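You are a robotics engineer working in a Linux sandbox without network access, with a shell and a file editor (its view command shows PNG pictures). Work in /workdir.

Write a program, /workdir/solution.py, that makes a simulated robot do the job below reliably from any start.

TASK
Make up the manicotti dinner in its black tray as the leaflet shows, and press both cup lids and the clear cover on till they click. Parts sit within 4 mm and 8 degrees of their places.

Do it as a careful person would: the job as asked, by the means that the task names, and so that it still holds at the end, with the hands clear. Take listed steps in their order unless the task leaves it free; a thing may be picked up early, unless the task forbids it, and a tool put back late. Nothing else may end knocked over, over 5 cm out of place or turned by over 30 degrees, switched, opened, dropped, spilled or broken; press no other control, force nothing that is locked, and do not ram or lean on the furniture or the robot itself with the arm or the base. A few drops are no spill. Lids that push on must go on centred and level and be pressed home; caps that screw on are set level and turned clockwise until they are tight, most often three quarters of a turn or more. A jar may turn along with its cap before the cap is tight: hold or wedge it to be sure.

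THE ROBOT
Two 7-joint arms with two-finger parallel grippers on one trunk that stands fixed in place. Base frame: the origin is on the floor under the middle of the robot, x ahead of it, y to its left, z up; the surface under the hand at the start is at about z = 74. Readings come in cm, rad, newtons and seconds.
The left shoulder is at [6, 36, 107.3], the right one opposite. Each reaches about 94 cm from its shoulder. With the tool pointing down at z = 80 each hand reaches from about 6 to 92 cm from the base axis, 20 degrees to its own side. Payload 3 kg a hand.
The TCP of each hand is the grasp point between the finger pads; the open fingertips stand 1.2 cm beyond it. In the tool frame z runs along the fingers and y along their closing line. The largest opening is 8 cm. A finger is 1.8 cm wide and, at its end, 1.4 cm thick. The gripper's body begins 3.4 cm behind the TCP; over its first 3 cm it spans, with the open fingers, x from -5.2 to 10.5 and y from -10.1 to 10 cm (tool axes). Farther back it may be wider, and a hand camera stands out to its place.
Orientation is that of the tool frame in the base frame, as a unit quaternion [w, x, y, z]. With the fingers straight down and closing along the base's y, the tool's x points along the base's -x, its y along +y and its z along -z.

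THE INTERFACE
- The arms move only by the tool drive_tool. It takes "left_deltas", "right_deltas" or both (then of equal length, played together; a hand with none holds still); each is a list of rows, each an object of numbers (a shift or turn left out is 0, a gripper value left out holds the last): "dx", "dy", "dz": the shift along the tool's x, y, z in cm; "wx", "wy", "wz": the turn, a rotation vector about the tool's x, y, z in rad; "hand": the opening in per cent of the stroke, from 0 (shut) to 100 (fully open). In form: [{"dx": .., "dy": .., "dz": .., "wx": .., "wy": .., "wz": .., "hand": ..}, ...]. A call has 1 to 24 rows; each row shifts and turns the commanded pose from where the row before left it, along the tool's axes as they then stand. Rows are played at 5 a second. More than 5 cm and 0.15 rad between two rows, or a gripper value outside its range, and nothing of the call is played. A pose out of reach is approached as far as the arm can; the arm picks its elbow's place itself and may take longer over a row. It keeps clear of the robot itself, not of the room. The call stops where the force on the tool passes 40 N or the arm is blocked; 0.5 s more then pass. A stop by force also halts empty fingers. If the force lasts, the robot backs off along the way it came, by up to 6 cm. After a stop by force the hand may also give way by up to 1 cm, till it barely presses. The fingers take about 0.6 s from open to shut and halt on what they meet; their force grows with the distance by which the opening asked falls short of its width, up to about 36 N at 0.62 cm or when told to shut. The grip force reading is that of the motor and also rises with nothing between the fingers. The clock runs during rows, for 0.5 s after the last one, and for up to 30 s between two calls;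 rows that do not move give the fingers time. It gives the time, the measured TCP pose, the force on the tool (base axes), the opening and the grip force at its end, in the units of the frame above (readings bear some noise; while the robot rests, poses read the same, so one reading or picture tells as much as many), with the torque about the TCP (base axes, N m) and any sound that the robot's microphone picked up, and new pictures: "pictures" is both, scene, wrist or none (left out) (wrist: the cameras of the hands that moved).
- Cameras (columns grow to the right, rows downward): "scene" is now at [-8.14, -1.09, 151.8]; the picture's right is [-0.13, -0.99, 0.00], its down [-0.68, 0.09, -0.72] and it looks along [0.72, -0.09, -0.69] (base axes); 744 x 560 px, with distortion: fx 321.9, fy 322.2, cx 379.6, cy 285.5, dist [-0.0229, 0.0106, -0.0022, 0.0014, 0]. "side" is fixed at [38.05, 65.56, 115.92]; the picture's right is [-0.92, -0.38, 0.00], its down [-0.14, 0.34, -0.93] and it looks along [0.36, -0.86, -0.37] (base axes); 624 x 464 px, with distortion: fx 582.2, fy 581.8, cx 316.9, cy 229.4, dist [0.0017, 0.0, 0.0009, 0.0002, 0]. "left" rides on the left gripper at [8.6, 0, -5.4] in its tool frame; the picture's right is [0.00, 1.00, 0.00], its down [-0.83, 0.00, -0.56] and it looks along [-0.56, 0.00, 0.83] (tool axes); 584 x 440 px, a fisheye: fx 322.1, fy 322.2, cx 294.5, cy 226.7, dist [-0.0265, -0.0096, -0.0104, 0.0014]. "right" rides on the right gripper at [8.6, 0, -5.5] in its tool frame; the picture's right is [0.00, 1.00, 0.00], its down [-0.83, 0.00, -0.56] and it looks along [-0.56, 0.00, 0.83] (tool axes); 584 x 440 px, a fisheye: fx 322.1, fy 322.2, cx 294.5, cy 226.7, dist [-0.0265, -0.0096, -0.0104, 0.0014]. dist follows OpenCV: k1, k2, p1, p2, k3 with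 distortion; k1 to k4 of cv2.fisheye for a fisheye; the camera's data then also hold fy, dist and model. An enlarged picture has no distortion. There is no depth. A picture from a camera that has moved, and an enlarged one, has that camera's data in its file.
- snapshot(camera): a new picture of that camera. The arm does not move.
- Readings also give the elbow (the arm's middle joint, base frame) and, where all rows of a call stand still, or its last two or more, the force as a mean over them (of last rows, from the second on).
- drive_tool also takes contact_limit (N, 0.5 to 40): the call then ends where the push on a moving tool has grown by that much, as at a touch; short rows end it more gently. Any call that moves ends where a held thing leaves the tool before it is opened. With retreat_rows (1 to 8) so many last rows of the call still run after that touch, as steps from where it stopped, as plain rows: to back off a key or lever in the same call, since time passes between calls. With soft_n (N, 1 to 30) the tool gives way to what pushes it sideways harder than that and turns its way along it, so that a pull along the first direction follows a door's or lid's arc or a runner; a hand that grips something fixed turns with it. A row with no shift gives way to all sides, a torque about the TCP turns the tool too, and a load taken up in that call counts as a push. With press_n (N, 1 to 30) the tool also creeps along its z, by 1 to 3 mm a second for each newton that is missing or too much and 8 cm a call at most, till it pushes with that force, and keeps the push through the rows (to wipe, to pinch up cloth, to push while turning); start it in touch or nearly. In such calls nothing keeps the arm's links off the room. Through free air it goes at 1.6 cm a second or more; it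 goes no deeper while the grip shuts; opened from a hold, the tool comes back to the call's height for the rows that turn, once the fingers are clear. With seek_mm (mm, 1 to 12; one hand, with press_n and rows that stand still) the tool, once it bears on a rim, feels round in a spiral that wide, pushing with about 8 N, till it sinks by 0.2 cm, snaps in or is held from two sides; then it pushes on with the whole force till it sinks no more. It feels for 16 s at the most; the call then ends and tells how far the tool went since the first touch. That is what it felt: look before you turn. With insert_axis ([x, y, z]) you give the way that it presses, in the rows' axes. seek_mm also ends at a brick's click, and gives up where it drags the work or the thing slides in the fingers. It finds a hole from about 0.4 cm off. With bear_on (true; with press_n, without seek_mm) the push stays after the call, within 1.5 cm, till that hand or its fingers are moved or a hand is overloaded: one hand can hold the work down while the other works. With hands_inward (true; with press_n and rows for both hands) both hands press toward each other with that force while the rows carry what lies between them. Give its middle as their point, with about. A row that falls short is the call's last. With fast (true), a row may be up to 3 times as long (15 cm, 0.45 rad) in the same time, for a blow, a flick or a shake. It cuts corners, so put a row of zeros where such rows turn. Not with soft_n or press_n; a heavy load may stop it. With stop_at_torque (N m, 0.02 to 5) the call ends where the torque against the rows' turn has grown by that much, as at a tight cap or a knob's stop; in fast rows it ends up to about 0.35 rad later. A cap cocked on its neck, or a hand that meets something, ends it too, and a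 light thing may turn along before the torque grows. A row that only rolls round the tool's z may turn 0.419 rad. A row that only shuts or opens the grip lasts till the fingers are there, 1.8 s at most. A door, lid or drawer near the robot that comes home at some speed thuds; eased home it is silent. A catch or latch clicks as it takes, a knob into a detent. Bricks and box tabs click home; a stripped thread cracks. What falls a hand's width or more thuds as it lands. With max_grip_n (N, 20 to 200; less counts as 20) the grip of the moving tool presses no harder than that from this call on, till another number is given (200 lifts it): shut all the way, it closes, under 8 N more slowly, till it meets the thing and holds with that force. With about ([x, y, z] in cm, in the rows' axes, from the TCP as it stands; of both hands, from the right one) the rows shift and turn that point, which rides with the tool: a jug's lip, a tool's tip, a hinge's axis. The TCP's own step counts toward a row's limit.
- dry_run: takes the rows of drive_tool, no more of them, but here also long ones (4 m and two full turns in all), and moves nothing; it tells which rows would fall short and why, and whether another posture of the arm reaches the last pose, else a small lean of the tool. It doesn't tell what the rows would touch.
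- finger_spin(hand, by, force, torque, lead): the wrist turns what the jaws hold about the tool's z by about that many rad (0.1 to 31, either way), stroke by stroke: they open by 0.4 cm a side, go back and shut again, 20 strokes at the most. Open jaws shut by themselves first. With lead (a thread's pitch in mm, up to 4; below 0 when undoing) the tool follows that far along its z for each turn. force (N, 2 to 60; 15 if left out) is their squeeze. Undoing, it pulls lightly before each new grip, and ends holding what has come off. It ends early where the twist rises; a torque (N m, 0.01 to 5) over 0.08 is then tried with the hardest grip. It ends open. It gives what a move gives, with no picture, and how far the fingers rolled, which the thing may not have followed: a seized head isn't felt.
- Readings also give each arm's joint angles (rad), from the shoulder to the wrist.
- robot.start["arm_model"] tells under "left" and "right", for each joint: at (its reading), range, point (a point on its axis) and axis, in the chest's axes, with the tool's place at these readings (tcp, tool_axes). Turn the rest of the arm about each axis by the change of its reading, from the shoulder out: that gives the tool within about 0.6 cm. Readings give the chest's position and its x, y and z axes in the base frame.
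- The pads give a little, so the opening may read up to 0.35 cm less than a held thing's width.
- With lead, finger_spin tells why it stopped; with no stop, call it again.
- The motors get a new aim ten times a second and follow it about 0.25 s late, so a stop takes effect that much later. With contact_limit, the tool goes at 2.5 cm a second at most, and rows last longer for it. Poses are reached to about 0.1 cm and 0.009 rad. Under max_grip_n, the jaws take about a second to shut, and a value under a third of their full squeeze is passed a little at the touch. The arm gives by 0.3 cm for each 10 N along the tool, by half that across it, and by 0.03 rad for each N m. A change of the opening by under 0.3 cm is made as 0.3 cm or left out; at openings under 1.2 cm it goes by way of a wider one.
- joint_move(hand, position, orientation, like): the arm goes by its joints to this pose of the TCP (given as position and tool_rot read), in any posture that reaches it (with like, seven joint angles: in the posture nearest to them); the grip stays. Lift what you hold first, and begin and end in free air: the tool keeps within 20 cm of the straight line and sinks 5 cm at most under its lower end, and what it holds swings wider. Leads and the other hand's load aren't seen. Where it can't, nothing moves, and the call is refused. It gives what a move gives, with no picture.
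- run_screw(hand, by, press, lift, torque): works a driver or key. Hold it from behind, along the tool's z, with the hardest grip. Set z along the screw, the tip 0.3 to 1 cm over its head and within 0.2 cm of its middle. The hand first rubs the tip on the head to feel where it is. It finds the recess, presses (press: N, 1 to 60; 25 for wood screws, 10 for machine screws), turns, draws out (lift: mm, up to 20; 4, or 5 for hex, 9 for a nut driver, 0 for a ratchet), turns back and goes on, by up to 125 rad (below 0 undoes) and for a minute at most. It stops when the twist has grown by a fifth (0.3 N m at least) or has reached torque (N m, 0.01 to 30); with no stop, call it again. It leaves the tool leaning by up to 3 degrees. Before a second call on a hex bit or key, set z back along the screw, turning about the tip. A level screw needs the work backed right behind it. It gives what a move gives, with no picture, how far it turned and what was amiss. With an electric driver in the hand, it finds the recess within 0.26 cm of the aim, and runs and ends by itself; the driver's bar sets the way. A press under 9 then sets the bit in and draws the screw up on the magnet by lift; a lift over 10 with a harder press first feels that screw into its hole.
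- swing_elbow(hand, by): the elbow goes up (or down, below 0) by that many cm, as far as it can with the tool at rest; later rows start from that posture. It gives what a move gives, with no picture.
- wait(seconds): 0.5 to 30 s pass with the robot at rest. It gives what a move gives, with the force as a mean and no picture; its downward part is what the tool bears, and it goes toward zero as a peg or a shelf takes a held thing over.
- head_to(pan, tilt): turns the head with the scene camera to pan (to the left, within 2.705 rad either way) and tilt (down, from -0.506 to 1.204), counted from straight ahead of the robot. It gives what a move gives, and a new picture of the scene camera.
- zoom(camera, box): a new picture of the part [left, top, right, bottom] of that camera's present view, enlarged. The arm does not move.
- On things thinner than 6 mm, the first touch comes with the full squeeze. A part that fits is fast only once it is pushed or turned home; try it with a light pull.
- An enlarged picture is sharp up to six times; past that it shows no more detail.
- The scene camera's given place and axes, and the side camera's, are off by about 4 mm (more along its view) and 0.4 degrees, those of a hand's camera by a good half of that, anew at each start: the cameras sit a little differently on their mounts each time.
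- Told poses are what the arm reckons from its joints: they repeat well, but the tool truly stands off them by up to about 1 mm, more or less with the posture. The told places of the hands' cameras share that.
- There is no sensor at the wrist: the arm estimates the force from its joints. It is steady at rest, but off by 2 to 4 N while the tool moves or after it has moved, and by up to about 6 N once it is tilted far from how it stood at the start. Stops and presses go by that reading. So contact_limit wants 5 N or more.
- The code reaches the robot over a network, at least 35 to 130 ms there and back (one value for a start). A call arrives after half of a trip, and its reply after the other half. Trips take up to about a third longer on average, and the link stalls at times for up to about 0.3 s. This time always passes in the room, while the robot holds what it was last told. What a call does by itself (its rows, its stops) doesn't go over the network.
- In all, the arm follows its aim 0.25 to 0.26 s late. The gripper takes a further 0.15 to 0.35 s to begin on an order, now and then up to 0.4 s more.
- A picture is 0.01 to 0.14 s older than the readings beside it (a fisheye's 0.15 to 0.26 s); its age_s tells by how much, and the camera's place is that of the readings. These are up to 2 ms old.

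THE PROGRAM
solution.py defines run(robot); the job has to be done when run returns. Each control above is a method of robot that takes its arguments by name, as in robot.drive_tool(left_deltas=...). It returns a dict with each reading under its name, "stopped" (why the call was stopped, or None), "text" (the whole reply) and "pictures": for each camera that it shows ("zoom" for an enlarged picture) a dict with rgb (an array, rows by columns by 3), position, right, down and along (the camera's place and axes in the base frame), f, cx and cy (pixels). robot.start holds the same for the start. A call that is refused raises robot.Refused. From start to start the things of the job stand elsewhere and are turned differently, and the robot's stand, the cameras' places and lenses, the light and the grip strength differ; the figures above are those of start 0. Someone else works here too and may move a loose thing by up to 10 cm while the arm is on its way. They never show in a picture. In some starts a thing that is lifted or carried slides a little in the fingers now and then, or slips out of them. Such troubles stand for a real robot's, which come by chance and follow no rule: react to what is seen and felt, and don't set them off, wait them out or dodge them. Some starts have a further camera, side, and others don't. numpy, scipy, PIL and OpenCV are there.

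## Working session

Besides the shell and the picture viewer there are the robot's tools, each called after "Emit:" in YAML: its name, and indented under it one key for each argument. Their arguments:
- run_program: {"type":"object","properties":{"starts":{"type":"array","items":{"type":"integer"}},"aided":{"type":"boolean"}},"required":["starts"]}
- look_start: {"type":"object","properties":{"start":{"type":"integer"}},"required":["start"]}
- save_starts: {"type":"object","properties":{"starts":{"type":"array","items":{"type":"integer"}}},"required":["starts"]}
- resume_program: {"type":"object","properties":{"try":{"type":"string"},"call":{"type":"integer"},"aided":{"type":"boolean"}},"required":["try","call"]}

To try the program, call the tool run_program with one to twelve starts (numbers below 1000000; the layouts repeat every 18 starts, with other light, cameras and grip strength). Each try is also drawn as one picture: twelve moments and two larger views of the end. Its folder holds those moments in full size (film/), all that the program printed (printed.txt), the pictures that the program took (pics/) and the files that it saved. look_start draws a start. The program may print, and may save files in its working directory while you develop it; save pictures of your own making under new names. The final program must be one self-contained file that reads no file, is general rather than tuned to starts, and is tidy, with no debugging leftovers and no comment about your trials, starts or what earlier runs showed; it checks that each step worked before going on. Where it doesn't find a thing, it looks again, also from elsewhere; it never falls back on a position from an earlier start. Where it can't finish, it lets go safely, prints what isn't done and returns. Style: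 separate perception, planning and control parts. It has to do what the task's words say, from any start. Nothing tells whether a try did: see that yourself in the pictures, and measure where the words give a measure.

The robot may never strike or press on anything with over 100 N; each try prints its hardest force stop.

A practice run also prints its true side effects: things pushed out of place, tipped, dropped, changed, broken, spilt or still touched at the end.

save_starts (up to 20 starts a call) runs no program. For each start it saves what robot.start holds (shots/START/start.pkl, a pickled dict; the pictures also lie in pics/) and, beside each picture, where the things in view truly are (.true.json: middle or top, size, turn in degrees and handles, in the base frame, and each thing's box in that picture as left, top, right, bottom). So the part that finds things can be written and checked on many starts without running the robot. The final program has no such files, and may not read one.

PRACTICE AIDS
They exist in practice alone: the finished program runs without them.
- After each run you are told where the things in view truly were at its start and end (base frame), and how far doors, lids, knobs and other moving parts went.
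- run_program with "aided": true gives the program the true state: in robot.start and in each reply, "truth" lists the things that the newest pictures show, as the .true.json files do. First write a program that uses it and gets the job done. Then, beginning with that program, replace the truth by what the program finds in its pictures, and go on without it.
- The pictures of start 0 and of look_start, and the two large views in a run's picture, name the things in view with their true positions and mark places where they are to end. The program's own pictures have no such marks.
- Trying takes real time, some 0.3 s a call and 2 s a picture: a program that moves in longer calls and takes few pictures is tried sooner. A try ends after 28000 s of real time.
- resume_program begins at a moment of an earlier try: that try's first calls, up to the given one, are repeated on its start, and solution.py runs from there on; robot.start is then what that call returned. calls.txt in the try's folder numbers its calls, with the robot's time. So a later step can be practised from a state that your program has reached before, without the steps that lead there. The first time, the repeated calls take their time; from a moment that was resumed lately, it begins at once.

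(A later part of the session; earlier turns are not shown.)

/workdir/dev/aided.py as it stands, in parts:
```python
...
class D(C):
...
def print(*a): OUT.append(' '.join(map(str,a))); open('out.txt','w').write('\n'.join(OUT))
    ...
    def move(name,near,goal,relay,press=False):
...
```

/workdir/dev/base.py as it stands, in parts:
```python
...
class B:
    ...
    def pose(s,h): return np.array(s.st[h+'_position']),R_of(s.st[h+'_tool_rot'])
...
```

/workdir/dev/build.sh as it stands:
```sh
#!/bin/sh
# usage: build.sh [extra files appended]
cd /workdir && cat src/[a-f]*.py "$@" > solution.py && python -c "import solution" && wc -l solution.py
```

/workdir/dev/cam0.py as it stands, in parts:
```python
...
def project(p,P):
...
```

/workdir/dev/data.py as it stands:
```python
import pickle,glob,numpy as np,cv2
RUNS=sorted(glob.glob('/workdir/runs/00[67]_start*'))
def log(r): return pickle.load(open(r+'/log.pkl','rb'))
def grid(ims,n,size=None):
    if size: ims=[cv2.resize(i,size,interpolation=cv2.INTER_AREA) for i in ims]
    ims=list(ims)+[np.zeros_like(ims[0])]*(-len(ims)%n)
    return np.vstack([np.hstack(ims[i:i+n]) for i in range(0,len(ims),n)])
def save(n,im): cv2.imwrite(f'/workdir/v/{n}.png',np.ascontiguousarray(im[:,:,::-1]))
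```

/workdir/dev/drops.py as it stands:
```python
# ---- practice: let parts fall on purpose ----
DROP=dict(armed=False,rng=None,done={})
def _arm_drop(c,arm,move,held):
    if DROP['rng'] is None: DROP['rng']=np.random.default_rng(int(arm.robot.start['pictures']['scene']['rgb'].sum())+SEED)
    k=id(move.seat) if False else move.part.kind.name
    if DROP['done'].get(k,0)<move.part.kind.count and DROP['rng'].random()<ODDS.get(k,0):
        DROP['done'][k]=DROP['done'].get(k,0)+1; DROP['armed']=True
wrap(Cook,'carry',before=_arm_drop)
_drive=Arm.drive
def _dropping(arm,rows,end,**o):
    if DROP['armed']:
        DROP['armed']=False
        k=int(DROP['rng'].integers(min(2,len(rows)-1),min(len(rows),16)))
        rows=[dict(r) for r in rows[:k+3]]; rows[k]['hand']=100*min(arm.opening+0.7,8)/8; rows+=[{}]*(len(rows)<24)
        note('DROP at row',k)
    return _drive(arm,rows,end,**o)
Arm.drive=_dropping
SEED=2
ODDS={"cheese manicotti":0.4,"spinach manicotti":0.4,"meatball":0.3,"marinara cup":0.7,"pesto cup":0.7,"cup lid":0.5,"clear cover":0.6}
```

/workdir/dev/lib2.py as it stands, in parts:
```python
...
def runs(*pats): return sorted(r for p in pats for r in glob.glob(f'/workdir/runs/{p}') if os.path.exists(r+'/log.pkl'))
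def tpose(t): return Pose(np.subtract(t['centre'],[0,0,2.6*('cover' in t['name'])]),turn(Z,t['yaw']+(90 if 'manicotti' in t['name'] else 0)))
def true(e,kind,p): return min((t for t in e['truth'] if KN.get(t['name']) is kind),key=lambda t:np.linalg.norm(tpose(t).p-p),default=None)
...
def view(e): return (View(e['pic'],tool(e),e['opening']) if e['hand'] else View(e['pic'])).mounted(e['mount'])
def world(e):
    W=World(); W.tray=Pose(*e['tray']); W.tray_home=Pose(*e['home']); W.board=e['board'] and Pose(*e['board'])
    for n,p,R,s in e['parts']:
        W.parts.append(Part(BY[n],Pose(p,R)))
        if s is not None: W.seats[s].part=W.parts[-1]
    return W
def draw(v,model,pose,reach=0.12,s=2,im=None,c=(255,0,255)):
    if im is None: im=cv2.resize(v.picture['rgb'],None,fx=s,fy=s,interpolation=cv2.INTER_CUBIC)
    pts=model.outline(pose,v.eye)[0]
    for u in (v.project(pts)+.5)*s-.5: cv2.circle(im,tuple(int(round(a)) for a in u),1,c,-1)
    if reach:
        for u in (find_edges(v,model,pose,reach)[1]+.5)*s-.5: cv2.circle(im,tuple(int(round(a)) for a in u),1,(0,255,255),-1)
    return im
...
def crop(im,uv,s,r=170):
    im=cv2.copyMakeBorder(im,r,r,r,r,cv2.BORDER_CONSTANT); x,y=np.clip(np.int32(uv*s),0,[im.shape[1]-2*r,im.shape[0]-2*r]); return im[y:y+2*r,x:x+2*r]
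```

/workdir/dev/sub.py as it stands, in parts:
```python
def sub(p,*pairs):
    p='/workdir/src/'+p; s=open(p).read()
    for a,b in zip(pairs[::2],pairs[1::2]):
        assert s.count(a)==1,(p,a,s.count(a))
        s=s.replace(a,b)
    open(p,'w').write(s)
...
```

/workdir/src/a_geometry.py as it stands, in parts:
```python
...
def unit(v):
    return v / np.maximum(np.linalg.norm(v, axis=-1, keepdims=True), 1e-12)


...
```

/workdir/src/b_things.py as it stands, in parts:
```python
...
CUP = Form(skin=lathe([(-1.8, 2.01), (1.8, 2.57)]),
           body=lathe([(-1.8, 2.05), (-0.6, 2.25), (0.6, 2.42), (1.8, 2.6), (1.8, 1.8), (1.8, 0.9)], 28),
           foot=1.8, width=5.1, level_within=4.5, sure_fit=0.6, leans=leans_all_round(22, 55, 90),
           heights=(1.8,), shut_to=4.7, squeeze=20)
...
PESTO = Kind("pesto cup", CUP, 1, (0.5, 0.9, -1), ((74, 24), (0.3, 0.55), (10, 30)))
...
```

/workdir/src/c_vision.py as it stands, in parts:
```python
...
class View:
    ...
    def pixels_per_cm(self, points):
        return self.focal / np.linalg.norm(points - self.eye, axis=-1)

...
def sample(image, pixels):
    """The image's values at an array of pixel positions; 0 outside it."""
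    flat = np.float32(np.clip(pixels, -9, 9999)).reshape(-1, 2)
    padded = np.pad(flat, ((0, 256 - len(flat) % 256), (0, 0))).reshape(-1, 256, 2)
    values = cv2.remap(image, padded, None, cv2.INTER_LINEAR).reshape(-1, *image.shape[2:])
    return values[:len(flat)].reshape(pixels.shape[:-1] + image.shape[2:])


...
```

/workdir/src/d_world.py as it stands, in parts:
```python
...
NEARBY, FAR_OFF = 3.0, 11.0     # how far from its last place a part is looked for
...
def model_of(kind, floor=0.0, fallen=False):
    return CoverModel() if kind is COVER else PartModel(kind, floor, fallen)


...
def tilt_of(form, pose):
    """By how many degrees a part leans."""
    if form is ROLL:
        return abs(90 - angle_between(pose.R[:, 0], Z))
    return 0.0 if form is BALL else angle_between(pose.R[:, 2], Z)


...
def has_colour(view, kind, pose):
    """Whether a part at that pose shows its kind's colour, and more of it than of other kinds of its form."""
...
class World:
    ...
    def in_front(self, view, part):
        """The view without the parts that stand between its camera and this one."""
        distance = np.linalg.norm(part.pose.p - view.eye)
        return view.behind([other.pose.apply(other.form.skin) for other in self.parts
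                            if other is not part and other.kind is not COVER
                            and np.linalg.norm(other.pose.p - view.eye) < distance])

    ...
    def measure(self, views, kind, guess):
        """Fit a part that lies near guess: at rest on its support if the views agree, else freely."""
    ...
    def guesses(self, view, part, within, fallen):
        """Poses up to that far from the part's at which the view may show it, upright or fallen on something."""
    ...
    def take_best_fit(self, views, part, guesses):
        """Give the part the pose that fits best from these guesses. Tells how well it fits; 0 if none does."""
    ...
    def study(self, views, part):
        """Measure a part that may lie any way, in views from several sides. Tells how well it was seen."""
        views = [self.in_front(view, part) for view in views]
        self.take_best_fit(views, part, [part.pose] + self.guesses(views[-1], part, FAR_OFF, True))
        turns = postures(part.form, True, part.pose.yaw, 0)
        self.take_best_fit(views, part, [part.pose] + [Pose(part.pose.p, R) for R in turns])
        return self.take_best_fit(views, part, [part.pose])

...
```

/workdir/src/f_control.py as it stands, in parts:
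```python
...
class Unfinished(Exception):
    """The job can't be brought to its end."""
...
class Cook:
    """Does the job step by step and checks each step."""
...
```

```bash
cd /workdir && ls -la runs/032_start44 && grep -n -A40 "MOVE pesto" runs/032_start44/out.txt | cut -c1-230 | head -70; echo; diff <(cut -c1-150 runs/032_start44/out.txt) <(cut -c1-150 runs/030_start44/out.txt) | head -8; cat dev/lib2.py /tmp/b2.py /tmp/b1.py
```

```text
total 136776
drwxr-xr-x  4 agent agent      4096 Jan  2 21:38 .
drwxr-xr-x 95 agent agent      4096 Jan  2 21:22 ..
-rw-r--r--  1 agent agent     12118 Jan  1  1970 calls.txt
drwxr-xr-x  2 agent agent      4096 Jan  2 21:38 film
-rw-r--r--  1 agent agent   1611332 Jan  1  1970 film.png
-rw-r--r--  1 agent agent 138264842 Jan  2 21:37 log.pkl
-rw-r--r--  1 agent agent     36598 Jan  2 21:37 out.txt
drwxr-xr-x  2 agent agent     12288 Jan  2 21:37 pics
-rw-r--r--  1 agent agent       808 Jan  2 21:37 printed.txt
-rw-r--r--  1 agent agent     88732 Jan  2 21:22 solution.py
263:[384 594s] MOVE pesto cup right -> front cup pocket cost 0.1 | [62.04 14.45 78.79] yaw -0 pitch -0 room 2.00 reach 4.9 | [ 73.51 -23.27  78.01] yaw 15 pitch 0 room 1.36 reach 11.4
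264-[387 600s]   felt [-0.02 -0.03  0.07] 0.34 [-1.0, 0.9, 1.6]
265-[388 602s]   gripped 5.0 11.1 [ 0.04 -0.    0.1 ]
266-[388 602s] DROP at row 4
267-[389 604s] PRINT pesto cup for the front cup pocket: the part slipped out of the fingers
268-[396 613s]   loose clear cover [ 81.69 -45.5   74.  ] ERR [-0.11  0.2   0.  ] yaw -0.6 tilt 0.0/0 
269-[396 613s]   loose cup lid [ 61.74 -14.27  74.5 ] ERR [-0.06  0.13  0.  ] yaw 0.0 tilt 0.0/0 
270-[396 613s]   loose cup lid [ 60.7  -24.91  74.5 ] ERR [-0.1   0.09  0.  ] yaw 0.0 tilt 0.0/0 
271-[396 613s]   loose marinara cup [62.4  24.03 77.  ] ERR [0.   0.13 0.  ] yaw 0.0 tilt 0.0/0 
272-[396 613s]   loose pesto cup [63.16 11.46 77.  ] ERR [-0.04  0.06  0.  ] yaw 0.0 tilt 0.0/0 
273-[399 622s]   see close_in 101 pesto cup 11.0 0.89 [63.04 11.43 77.01] -0 moved [-0.12 -0.03  0.01] ERR [-0.16  0.03  0.01] yaw 0.0 tilt 0.0/0 
274-[402 624s]   see close_in 102 pesto cup 3.0 0.00 [63.04 11.43 77.01] -0 moved [0. 0. 0.] ERR [-4.56 -2.97  0.01] yaw 0.0 tilt 0.0/0 BIG
275-[412 643s]   STUDY 105 pesto cup q0.00 [63.04 11.43 77.01] axis [0. 0. 1.] moved [0. 0. 0.] ERR [-4.56 -2.97  0.01] yaw 0.0 tilt 0.0/0 BIG
276-[412 643s] PRINT pesto cup for the front cup pocket: it isn't where it was
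277-[417 649s]   loose clear cover [ 81.69 -45.5   74.  ] ERR [-0.11  0.2   0.  ] yaw -0.6 tilt 0.0/0 
278-[417 649s]   loose cup lid [ 61.74 -14.26  74.5 ] ERR [-0.06  0.14  0.  ] yaw 0.0 tilt 0.0/0 
279-[417 649s]   loose cup lid [ 60.7  -24.91  74.5 ] ERR [-0.1   0.09  0.  ] yaw 0.0 tilt 0.0/0 
280-[417 649s]   loose marinara cup [62.4  24.03 77.  ] ERR [0.   0.13 0.  ] yaw 0.0 tilt 0.0/0 
281-[417 649s]   loose pesto cup [67.64 14.5  77.  ] ERR [0.04 0.1  0.  ] yaw 0.0 tilt 0.0/0 
282-[420 658s]   see close_in 110 pesto cup 11.0 0.85 [67.54 14.48 77.  ] -0 moved [-0.09 -0.02 -0.  ] ERR [-0.06  0.08 -0.  ] yaw 0.0 tilt 0.0/0 
283-[423 660s]   see close_in 111 pesto cup 3.0 0.76 [67.61 14.52 76.97] -0 moved [ 0.06  0.04 -0.03] ERR [ 0.01  0.12 -0.03] yaw 0.0 tilt 0.0/0 
284:[423 660s] MOVE pesto cup right -> front cup pocket cost 0.3 | [67.61 14.52 78.81] yaw 15 pitch 4 room 2.00 reach 1.8 | [ 73.51 -23.27  78.04] yaw 15 pitch 4 room 1.36 reach 12.7
285-[426 665s]   felt [ 0.07 -0.01  0.04] 0.25 [-1.0, 1.4, 1.0]
286-[427 668s]   gripped 5.0 11.2 [ 0.07 -0.01  0.04]
287-[431 676s]   held 112 [ 0.12  0.04 -0.04] 0.1 q0.90 ERR [-0.03  0.07 -0.  ] yaw 0.0 tilt 0.2/0 
288-[431 676s]   tray True [0.08 0.02 0.02] 0.07
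289-[433 679s]   felt [-0.04  0.03  0.26] 0.19 [-0.5, 1.6, 3.0]
290-[439 685s]   tray True [0.03 0.01 0.02] 0.03
291-[439 685s]   see check 113 pesto cup 3.0 0.82 [ 73.53 -23.21  76.21] 0 moved [ 0.05  0.08 -0.02] ERR [0.03 0.09 0.01] yaw 0.0 tilt 0.0/0 
292-[439 685s]   checked True off [ 0.05  0.08 -0.02] click False
293-[442 689s]   see close_in 114 marinara cup 11.0 0.81 [62.31 24.03 77.  ] -0 moved [-0.09 -0.   -0.  ] ERR [-0.09  0.13 -0.  ] yaw 0.0 tilt 0.0/0 
294-[445 691s]   see close_in 115 marinara cup 3.0 0.72 [62.33 24.06 76.99] -0 moved [ 0.02  0.03 -0.  ] ERR [-0.07  0.16 -0.01] yaw 0.0 tilt 0.0/0 
295-[445 691s] MOVE marinara cup right -> back cup pocket cost 0.6 | [62.33 24.06 78.89] yaw 45 pitch 12 room 2.00 reach 1.8 | [ 81.68 -23.29  78.13] yaw 15 pitch 12 room 1.69 reach 7.2
296-[448 697s]   felt [ 0.04  0.03 -0.06] 0.15 [-1.7, 0.5, 2.0]
297-[449 699s]   gripped 4.96 10.1 [ 0.1   0.01 -0.05]
298-[449 699s] DROP at row 13
299-[450 703s] PRINT marinara cup for the back cup pocket: the part slipped out of the fingers
300-[457 711s]   loose clear cover [ 81.69 -45.5   74.  ] ERR [-0.11  0.2   0.  ] yaw -0.6 tilt 0.0/0 
301-[457 711s]   loose cup lid [ 61.74 -14.27  74.5 ] ERR [-0.06  0.13  0.  ] yaw 0.0 tilt 0.0/0 
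302-[457 711s]   loose cup lid [ 60.7  -24.91  74.5 ] ERR [-0.1   0.09  0.  ] yaw 0.0 tilt 0.0/0 
303-[457 711s]   loose marinara cup [68.5   8.83 77.  ] ERR [-0.    0.03  0.  ] yaw 0.0 tilt 0.0/0 
304-[460 720s]   see close_in 120 marinara cup 11.0 0.88 [68.42  8.84 77.01] 0 moved [-0.07  0.01  0.01] ERR [-0.08  0.04  0.01] yaw 0.0 tilt 0.0/0 
305-[463 722s]   see close_in 121 marinara cup 3.0 0.80 [68.47  8.85 76.99] 0 moved [ 0.04  0.01 -0.02] ERR [-0.03  0.05 -0.01] yaw 0.0 tilt 0.0/0 
306-[463 722s] MOVE marinara cup right -> back cup pocket cost 0.1 | [68.47  8.85 78.79] yaw 0 pitch -0 room 2.00 reach 3.4 | [ 81.68 -23.29  78.03] yaw 15 pitch 0 room 1.22 reach 3.5
307-[466 727s]   felt [ 0.01  0.02 -0.04] 0.23 [-1.3, 0.7, 0.5]
308-[467 729s]   gripped 4.96 10.7 [ 0.09 -0.01 -0.02]
309-[471 737s]   held 122 [ 0.17 -0.   -0.05] 0.0 q1.00 ERR [-0.03  0.12  0.03] yaw 0.0 tilt 0.0/0 
310-[471 737s]   tray False [0.03 0.01 0.02] 0.03
311-[473 740s]    drive_tool {'contact_limit': 5} [81.84, -23.32, 77.99] [-0.6, 0.6, 0.0] stopped in row 9 (right hand): the force on the tool changed by as much as was asked; the  []
312-[473 740s]   felt [-0.   -0.08  0.26] 0.14 [-0.6, 0.6, 0.0]
313-[479 746s]   tray True [ 0.11 -0.11 -0.05] 0.03
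314-[479 746s]   see check 123 marinara cup 3.0 0.82 [ 81.73 -23.32  76.18] -0 moved [-0.02  0.09  0.03] ERR [ 0.03  0.18 -0.02] yaw 0.0 tilt 0.0/0 
315-[479 746s]   checked True off [-0.02  0.09  0.03] click False
316-[482 749s]   tray True [ 0.05 -0.01  0.  ] -0.01
317-[485 752s]   see close_in 125 cup lid 11.0 0.98 [ 60.78 -24.95  74.46] 0 moved [ 0.08 -0.04 -0.04] ERR [-0.02  0.05 -0.04] yaw 0.0 tilt 0.0/0 
318-[488 754s]   see close_in 126 cup lid 3.0 0.97 [ 60.8  -24.96  74.45] 0 moved [ 0.02 -0.01 -0.01] ERR [ 0.    0.04 -0.05] yaw 0.0 tilt 0.0/0 
319-[488 754s] MOVE cup lid right -> top of the marinara cup cost 0.1 | [ 60.8  -24.96  75.37] yaw 0 pitch -0 room 2.00 reach 23.5 | [ 81.69 -23.31  78.88] yaw 15 pitch 0 room 2.00 reach 3.6
320-[491 760s]   felt [-0.04  0.    0.02] 0.25 [-1.0, 0.1, 0.4]
321-[492 762s]   gripped 5.7 31.9 [0.01 0.   0.04]
322-[495 767s]   held 127 [0.06 0.05 0.03] 0.0 q0.89 ERR [ 0.03  0.13 -0.  ] yaw 0.0 tilt 0.3/0 
323-[495 767s]   tray False [ 0.05 -0.01  0.  ] -0.01
324-[497 770s]    drive_tool {'contact_limit': 5} [81.86, -23.29, 78.97] [-0.9, 0.2, 1.4] stopped in row 9 (right hand): the force on the tool changed by as much as was asked; the  []

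1,9c1,9
< [15 22s] calibrate [ 77.57 -13.9   74.  ] -0.02 [-0.1  -0.08 -0.12] [ 0.13  0.03 -0.04] q0.97
< [15 22s] calibrate [ 77.57 -13.9   74.  ] -0.01 [-0.1  -0.08 -0.12] [ 0.13  0.03 -0.03] q0.97
< [25 40s] calibrate [ 77.56 -13.85  74.  ] -0.07 [ 0.17 -0.04  0.24] [ 0.05 -0.06  0.05] q0.94
< [25 40s] calibrate [ 77.56 -13.85  74.  ] -0.07 [ 0.17 -0.04  0.24] [ 0.05 -0.06  0.05] q0.94
< [25 40s] calibrate [ 77.56 -13.85  74.  ] -0.07 [-0.37  0.25 -0.81] [-0.23 -0.05  0.16] q0.97
< [30 45s]   loose clear cover [ 81.69 -45.5   74.  ] ERR [-0.11  0.2   0.  ] yaw -0.6 tilt 0.0/0 
< [30 45s]   loose cup lid [ 61.74 -14.27  74.5 ] ERR [-0.06  0.13  0.  ] yaw 0.0 tilt 0.0/0 
import sys,glob,time,pickle,os; sys.path.insert(0,'/workdir/dev')
from data import grid,save,log
for f in sorted(glob.glob('/workdir/src/[a-f]*.py')): exec(compile(open(f).read(),f,'exec'))
np.set_printoptions(precision=2,suppress=True,linewidth=170)
KN={'frozen cheese manicotti':CHEESE,'frozen spinach manicotti':SPINACH,'frozen meatball':MEATBALL,'marinara portion cup':MARINARA,'pesto portion cup':PESTO,'portion cup lid':LID,'dome cover':COVER}
BY={k.name:k for k in KINDS}
def runs(*pats): return sorted(r for p in pats for r in glob.glob(f'/workdir/runs/{p}') if os.path.exists(r+'/log.pkl'))
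def tpose(t): return Pose(np.subtract(t['centre'],[0,0,2.6*('cover' in t['name'])]),turn(Z,t['yaw']+(90 if 'manicotti' in t['name'] else 0)))
def true(e,kind,p): return min((t for t in e['truth'] if KN.get(t['name']) is kind),key=lambda t:np.linalg.norm(tpose(t).p-p),default=None)
def tool(e): return Pose(*e['tool'])
def view(e): return (View(e['pic'],tool(e),e['opening']) if e['hand'] else View(e['pic'])).mounted(e['mount'])
def world(e):
    W=World(); W.tray=Pose(*e['tray']); W.tray_home=Pose(*e['home']); W.board=e['board'] and Pose(*e['board'])
    for n,p,R,s in e['parts']:
        W.parts.append(Part(BY[n],Pose(p,R)))
        if s is not None: W.seats[s].part=W.parts[-1]
    return W
def draw(v,model,pose,reach=0.12,s=2,im=None,c=(255,0,255)):
    if im is None: im=cv2.resize(v.picture['rgb'],None,fx=s,fy=s,interpolation=cv2.INTER_CUBIC)
    pts=model.outline(pose,v.eye)[0]
    for u in (v.project(pts)+.5)*s-.5: cv2.circle(im,tuple(int(round(a)) for a in u),1,c,-1)
    if reach:
        for u in (find_edges(v,model,pose,reach)[1]+.5)*s-.5: cv2.circle(im,tuple(int(round(a)) for a in u),1,(0,255,255),-1)
    return im
def dots(im,v,pts,s,c):
    for u in (v.project(pts)+.5)*s-.5: cv2.circle(im,tuple(int(round(a)) for a in u),1,c,-1)
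def crop(im,uv,s,r=170):
    im=cv2.copyMakeBorder(im,r,r,r,r,cv2.BORDER_CONSTANT); x,y=np.clip(np.int32(uv*s),0,[im.shape[1]-2*r,im.shape[0]-2*r]); return im[y:y+2*r,x:x+2*r]
exec(open('/workdir/dev/lib2.py').read())
for s,kind in ((36,PESTO),(23,PESTO),(39,MARINARA),(28,PESTO),(35,LID)):
    L=log(f'/workdir/runs/022_start{s}')
    z=[e for e in L if e.get('region') is not None][-3:]
    W=world(z[-1]); t0=time.time(); W.find_loose_parts([(view(e),*e['region']) for e in z]); print(s,'%.1fs'%(time.time()-t0),len(W.parts))
    for p in W.loose(kind):
        t=true(z[-1],kind,p.pose.p) or true(z[-2],kind,p.pose.p); print('  ',p.pose.p,p.pose.R[:,2],p.pose.p-tpose(t).p,tilt_of(p.form,p.pose),t['tilt'])
        if kind is LID: continue
        h=sorted([e for e in L if e['hand']][-6:],key=lambda e:np.linalg.norm(e['tool'][0]-p.pose.p))[:3][::-1]
        t0=time.time(); q=W.study([view(e) for e in h],p); print('   study',q,p.pose.p-tpose(t).p,p.pose.R[:,2],tilt_of(p.form,p.pose),'%.1fs'%(time.time()-t0))
        t0=time.time(); m=plan_move(W,p,W.seats[7],PARKED); print('   plan %.1fs'%(time.time()-t0),m and (m.side,m.cost,m.pick.tool.R[:,2],lean_of(m.pick.tool),m.pick.room,m.place.tool.p,m.place.tool.R[:,2],lean_of(m.place.tool)))
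exec(open('/workdir/dev/lib2.py').read())
ims=[]
for s,kind in ((36,PESTO),(23,PESTO),(39,MARINARA),(28,PESTO),(35,PESTO)):
    L=log(f'/workdir/runs/022_start{s}')
    e=[e for e in L if e['truth'] and true(e,kind,np.zeros(3))][-1]; t=true(e,kind,np.zeros(3)); print(s,t)
    p=np.array(t['centre'])
    z=[e for e in L if e.get('region') is not None][-3:]
    h=[e for e in L if e['hand']][-8:]
    for c in (z,h):
        def off(e):
            v=view(e); u=v.project(p); return np.linalg.norm(p-v.eye)*(bool(e['hand']))+(np.linalg.norm(u-[v.picture['cx'],v.picture['cy']])/30)+(100 if sample(v.clear,u[None])[0]<0.5 else 0)
        e=min(c,key=off); v=view(e); sc=2.0*20/v.pixels_per_cm(p)/2
        ims.append(crop(cv2.resize(v.picture['rgb'],None,fx=sc,fy=sc,interpolation=cv2.INTER_CUBIC),v.project(p),sc,140))
cv2.imwrite('/tmp/b1.png',np.vstack([np.hstack(ims[0::2]),np.hstack(ims[1::2])])[...,::-1])
```

```bash
cd /workdir && cat dev/data.py | head -30; cat > /tmp/c1.py <<'E'
exec(open('/workdir/dev/lib2.py').read())
L=log('/workdir/runs/032_start44')
es=L[103:106]; W=world(es[-1]); part=[p for p in W.parts if p.kind is PESTO][0]
t=true(es[-1],PESTO,part.pose.p); print(t['centre'],part.pose.p,[e['tool'][0] for e in es])
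views=[W.in_front(view(e),part) for e in es]
G=W.guesses(views[-1],part,FAR_OFF,True)
for g in G:
    p,q=W.measure(views,PESTO,g); print(g.p,round(tilt_of(CUP,g)),'->',p.p,round(tilt_of(CUP,p)),round(q,2),[has_colour(v,PESTO,p) for v in views])
p,q=W.measure(views,PESTO,tpose(t)); print('true',p.p,q)
ims=[draw(v,model_of(PESTO),p,0.13,1) for v in views]
cv2.imwrite('/tmp/c1.png',np.hstack(ims)[...,::-1])
E
OPENBLAS_NUM_THREADS=1 timeout 300 python /tmp/c1.py
```

```text
import pickle,glob,numpy as np,cv2
RUNS=sorted(glob.glob('/workdir/runs/00[67]_start*'))
def log(r): return pickle.load(open(r+'/log.pkl','rb'))
def grid(ims,n,size=None):
    if size: ims=[cv2.resize(i,size,interpolation=cv2.INTER_AREA) for i in ims]
    ims=list(ims)+[np.zeros_like(ims[0])]*(-len(ims)%n)
    return np.vstack([np.hstack(ims[i:i+n]) for i in range(0,len(ims),n)])
def save(n,im): cv2.imwrite(f'/workdir/v/{n}.png',np.ascontiguousarray(im[:,:,::-1]))
[67.6, 14.4, 77.0] [63.04 11.43 77.01] [array([63.07, 11.48, 84.83]), array([63.11, 11.43, 84.81]), array([63.06, 11.42, 84.83])]
[69.64 14.13 76.4 ] 55 -> [69.82 14.37 76.51] 47 0.15 [np.True_, np.True_, np.True_]
[68.14 14.43 77.6 ] 55 -> [68.02 14.18 77.47] 49 0.27 [np.True_, np.True_, np.True_]
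[67.24 14.43 78.8 ] 55 -> [67.79 14.57 78.4 ] 53 0.26 [np.True_, np.True_, np.True_]
[66.04 14.43 80.  ] 90 -> [66.67 14.15 79.26] 82 0.19 [np.True_, np.True_, np.True_]
[72.64  0.33 80.  ] 22 -> [72.92 -0.19 79.5 ] 20 0.21 [np.True_, np.False_, np.True_]
true [67.56 14.48 77.02] 0.818553459119497
```

View /tmp/c1.png

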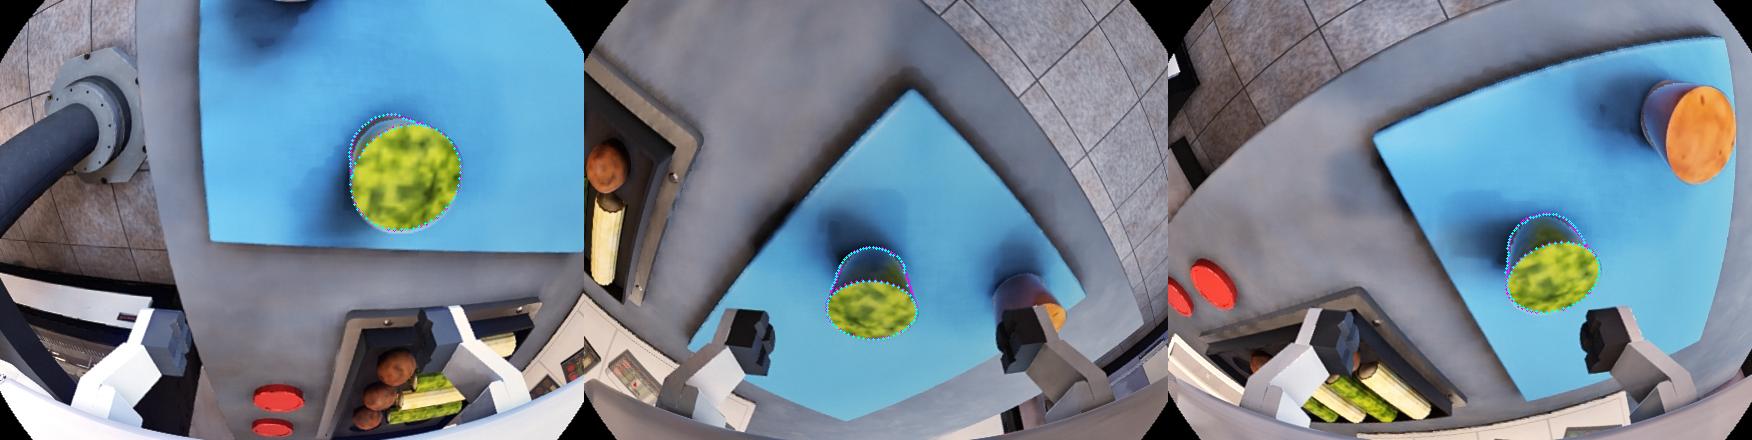

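```bash
cd /workdir && ls runs/*/log.pkl; cat > /tmp/c2.py <<'E'
exec(open('/workdir/dev/lib2.py').read())
ims=[]
for r in runs('02*','032*'):
    L=log(r); last=None;n=0
    for i,e in enumerate(L):
        for t in e['truth']:
            if 'portion cup' in t['name'] and 'lid' not in t['name'] and t['tilt']>30:
                v=view(e); p=np.array(t['centre']); u=v.project(p)
                if sample(v.clear,u[None])[0]<0.9 or (e['hand'] is None and e.get('region') is None) or v.pixels_per_cm(p)<7 or (unit(p-v.eye)@v.axes[2])<0.5: continue
                if n>=5: continue
                n+=1
                sc=16/v.pixels_per_cm(p)
                im=crop(cv2.resize(v.picture['rgb'],None,fx=sc,fy=sc,interpolation=cv2.INTER_CUBIC),u,sc,80).copy()
                cv2.putText(im,'%s %d t%d'%(r[-11:].replace('_start','/'),i,t['tilt']),(2,12),0,0.4,(255,255,0)); ims.append(im)
print(len(ims)); cv2.imwrite('/tmp/c1.png',grid(ims,10)[...,::-1])
E
OPENBLAS_NUM_THREADS=1 timeout 300 python /tmp/c2.py
```

```text
runs/023_start36/log.pkl
runs/024_start28/log.pkl
runs/025_start36/log.pkl
runs/026_start28/log.pkl
runs/027_start35/log.pkl
runs/028_start35/log.pkl
runs/029_start36/log.pkl
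runs/032_start41/log.pkl
runs/032_start44/log.pkl
20
```

View /tmp/c1.png

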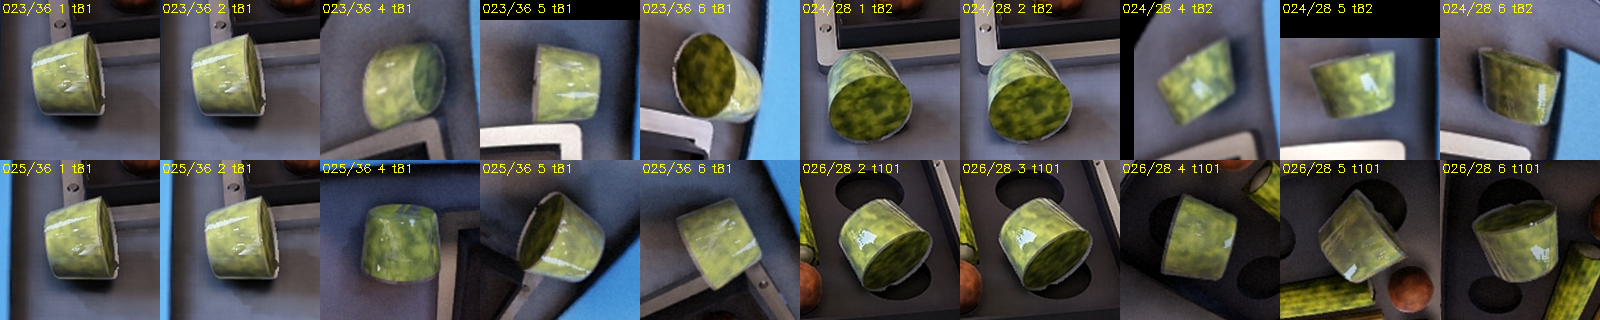

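```bash
cd /workdir && ls v | head -60; ls runs/031_start48/pics | head -12; python - <<'E'
import cv2,glob
f=sorted(glob.glob('/workdir/runs/031_start48/pics/*zoom*.png'))
print(f[:6])
E
```

```text
a.png
a1.png
b.png
c.png
cv1.png
hc.png
l19.png
scenes0.png
scenes1.png
000_left.json
000_left.png
000_right.json
000_right.png
000_scene.json
000_scene.png
000_side.json
000_side.png
004_scene.json
004_scene.png
005_zoom.json
005_zoom.png
['/workdir/runs/031_start48/pics/005_zoom.png', '/workdir/runs/031_start48/pics/006_zoom.png', '/workdir/runs/031_start48/pics/007_zoom.png', '/workdir/runs/031_start48/pics/034_zoom.png', '/workdir/runs/031_start48/pics/035_zoom.png', '/workdir/runs/031_start48/pics/036_zoom.png']
```

```bash
cd /workdir && python - <<'E'
import cv2,glob,os
for f in glob.glob('v/*.png'): print(f,cv2.imread(f).shape)
print(sorted(os.listdir('runs'))[:6])
print([ (f,cv2.imread(f).shape) for f in sorted(glob.glob('runs/001*/pics/*zoom*.png'))])
E
```

```text
v/a1.png (564, 1488, 3)
v/scenes0.png (1401, 1860, 3)
v/l19.png (680, 1020, 3)
v/a.png (1120, 1488, 3)
v/c.png (1408, 1868, 3)
v/cv1.png (1080, 1440, 3)
v/hc.png (418, 1464, 3)
v/scenes1.png (1401, 1860, 3)
v/b.png (1260, 1896, 3)
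['002_start0', '003_start0', '004_start0', '005_start0', '006_start1', '006_start2']
[]
```

View /workdir/runs/031_start48/pics/006_zoom.png

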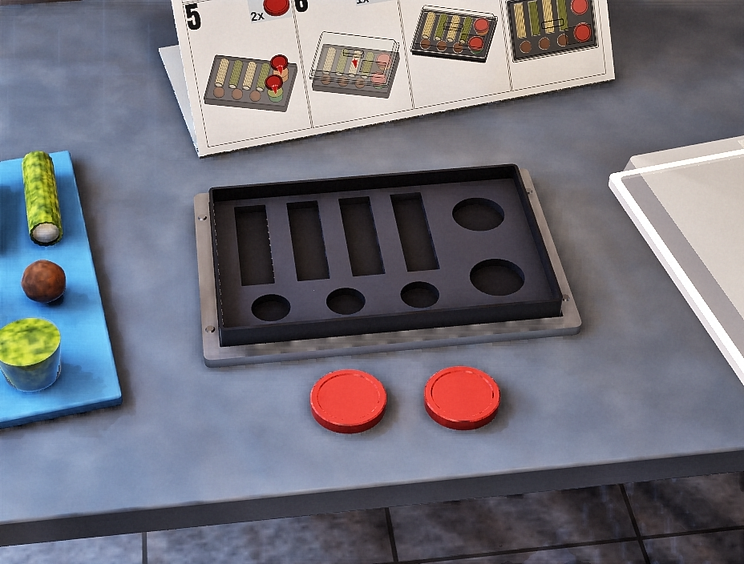

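View /workdir/v/l19.png

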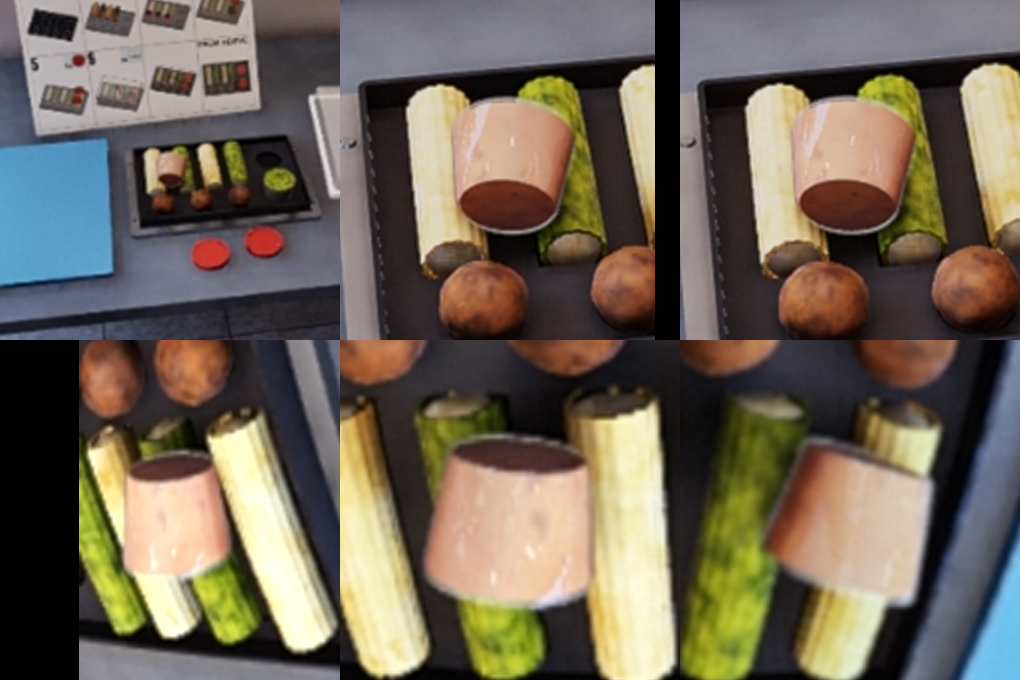

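```bash
cd /workdir && cat dev/sub.py && cp -r src /tmp/src_032 && python - <<'E'
exec(open('dev/sub.py').read())
sub('src/d_world.py','''        self.take_best_fit(views, part, [part.pose] + self.guesses(views[-1], part, FAR_OFF, True))
''','''        guesses = [pose for fallen in (False, True) for pose in self.guesses(views[-1], part, FAR_OFF, fallen)]
        self.take_best_fit(views, part, [part.pose] + guesses)
''')
s=open('dev/drops.py').read()
s=s.replace("if DROP['done'].get(k,0)<move.part.kind.count and","if move.seat.name!='board' and DROP['done'].get(k,0)<3 and")
s=s.replace("integers(min(2,len(rows)-1),min(len(rows),16))","integers(min(7,len(rows)//2),min(len(rows),22))")
s=s[:s.index('ODDS={')]+'ODDS={"marinara cup":0.8,"pesto cup":0.9}\n'
s+='''
_adv=Cook.advance
def _advance(c,seat):
    if seat.clicks: raise Unfinished('practice ends before the lids')
    return _adv(c,seat)
Cook.advance=_advance
'''
open('dev/cupdrops.py','w').write(s)
E
dev/build.sh dev/hooks.py dev/cupdrops.py
```

```text
def sub(p,*pairs):
    p='/workdir/src/'+p; s=open(p).read()
    for a,b in zip(pairs[::2],pairs[1::2]):
        assert s.count(a)==1,(p,a,s.count(a))
        s=s.replace(a,b)
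    open(p,'w').write(s)
def between(p,a,b,new):
    p='/workdir/src/'+p; s=open(p).read()
    assert s.count(a)==1,(p,a,s.count(a)); i=s.index(a); j=s.index(b,i) if b else len(s)
    open(p,'w').write(s[:i]+new+s[j:])Traceback (most recent call last):
  File "<stdin>", line 2, in <module>
  File "<string>", line 2, in sub
FileNotFoundError: [Errno 2] No such file or directory: '/workdir/src/src/d_world.py'
cat: dev/cupdrops.py: No such file or directory
```

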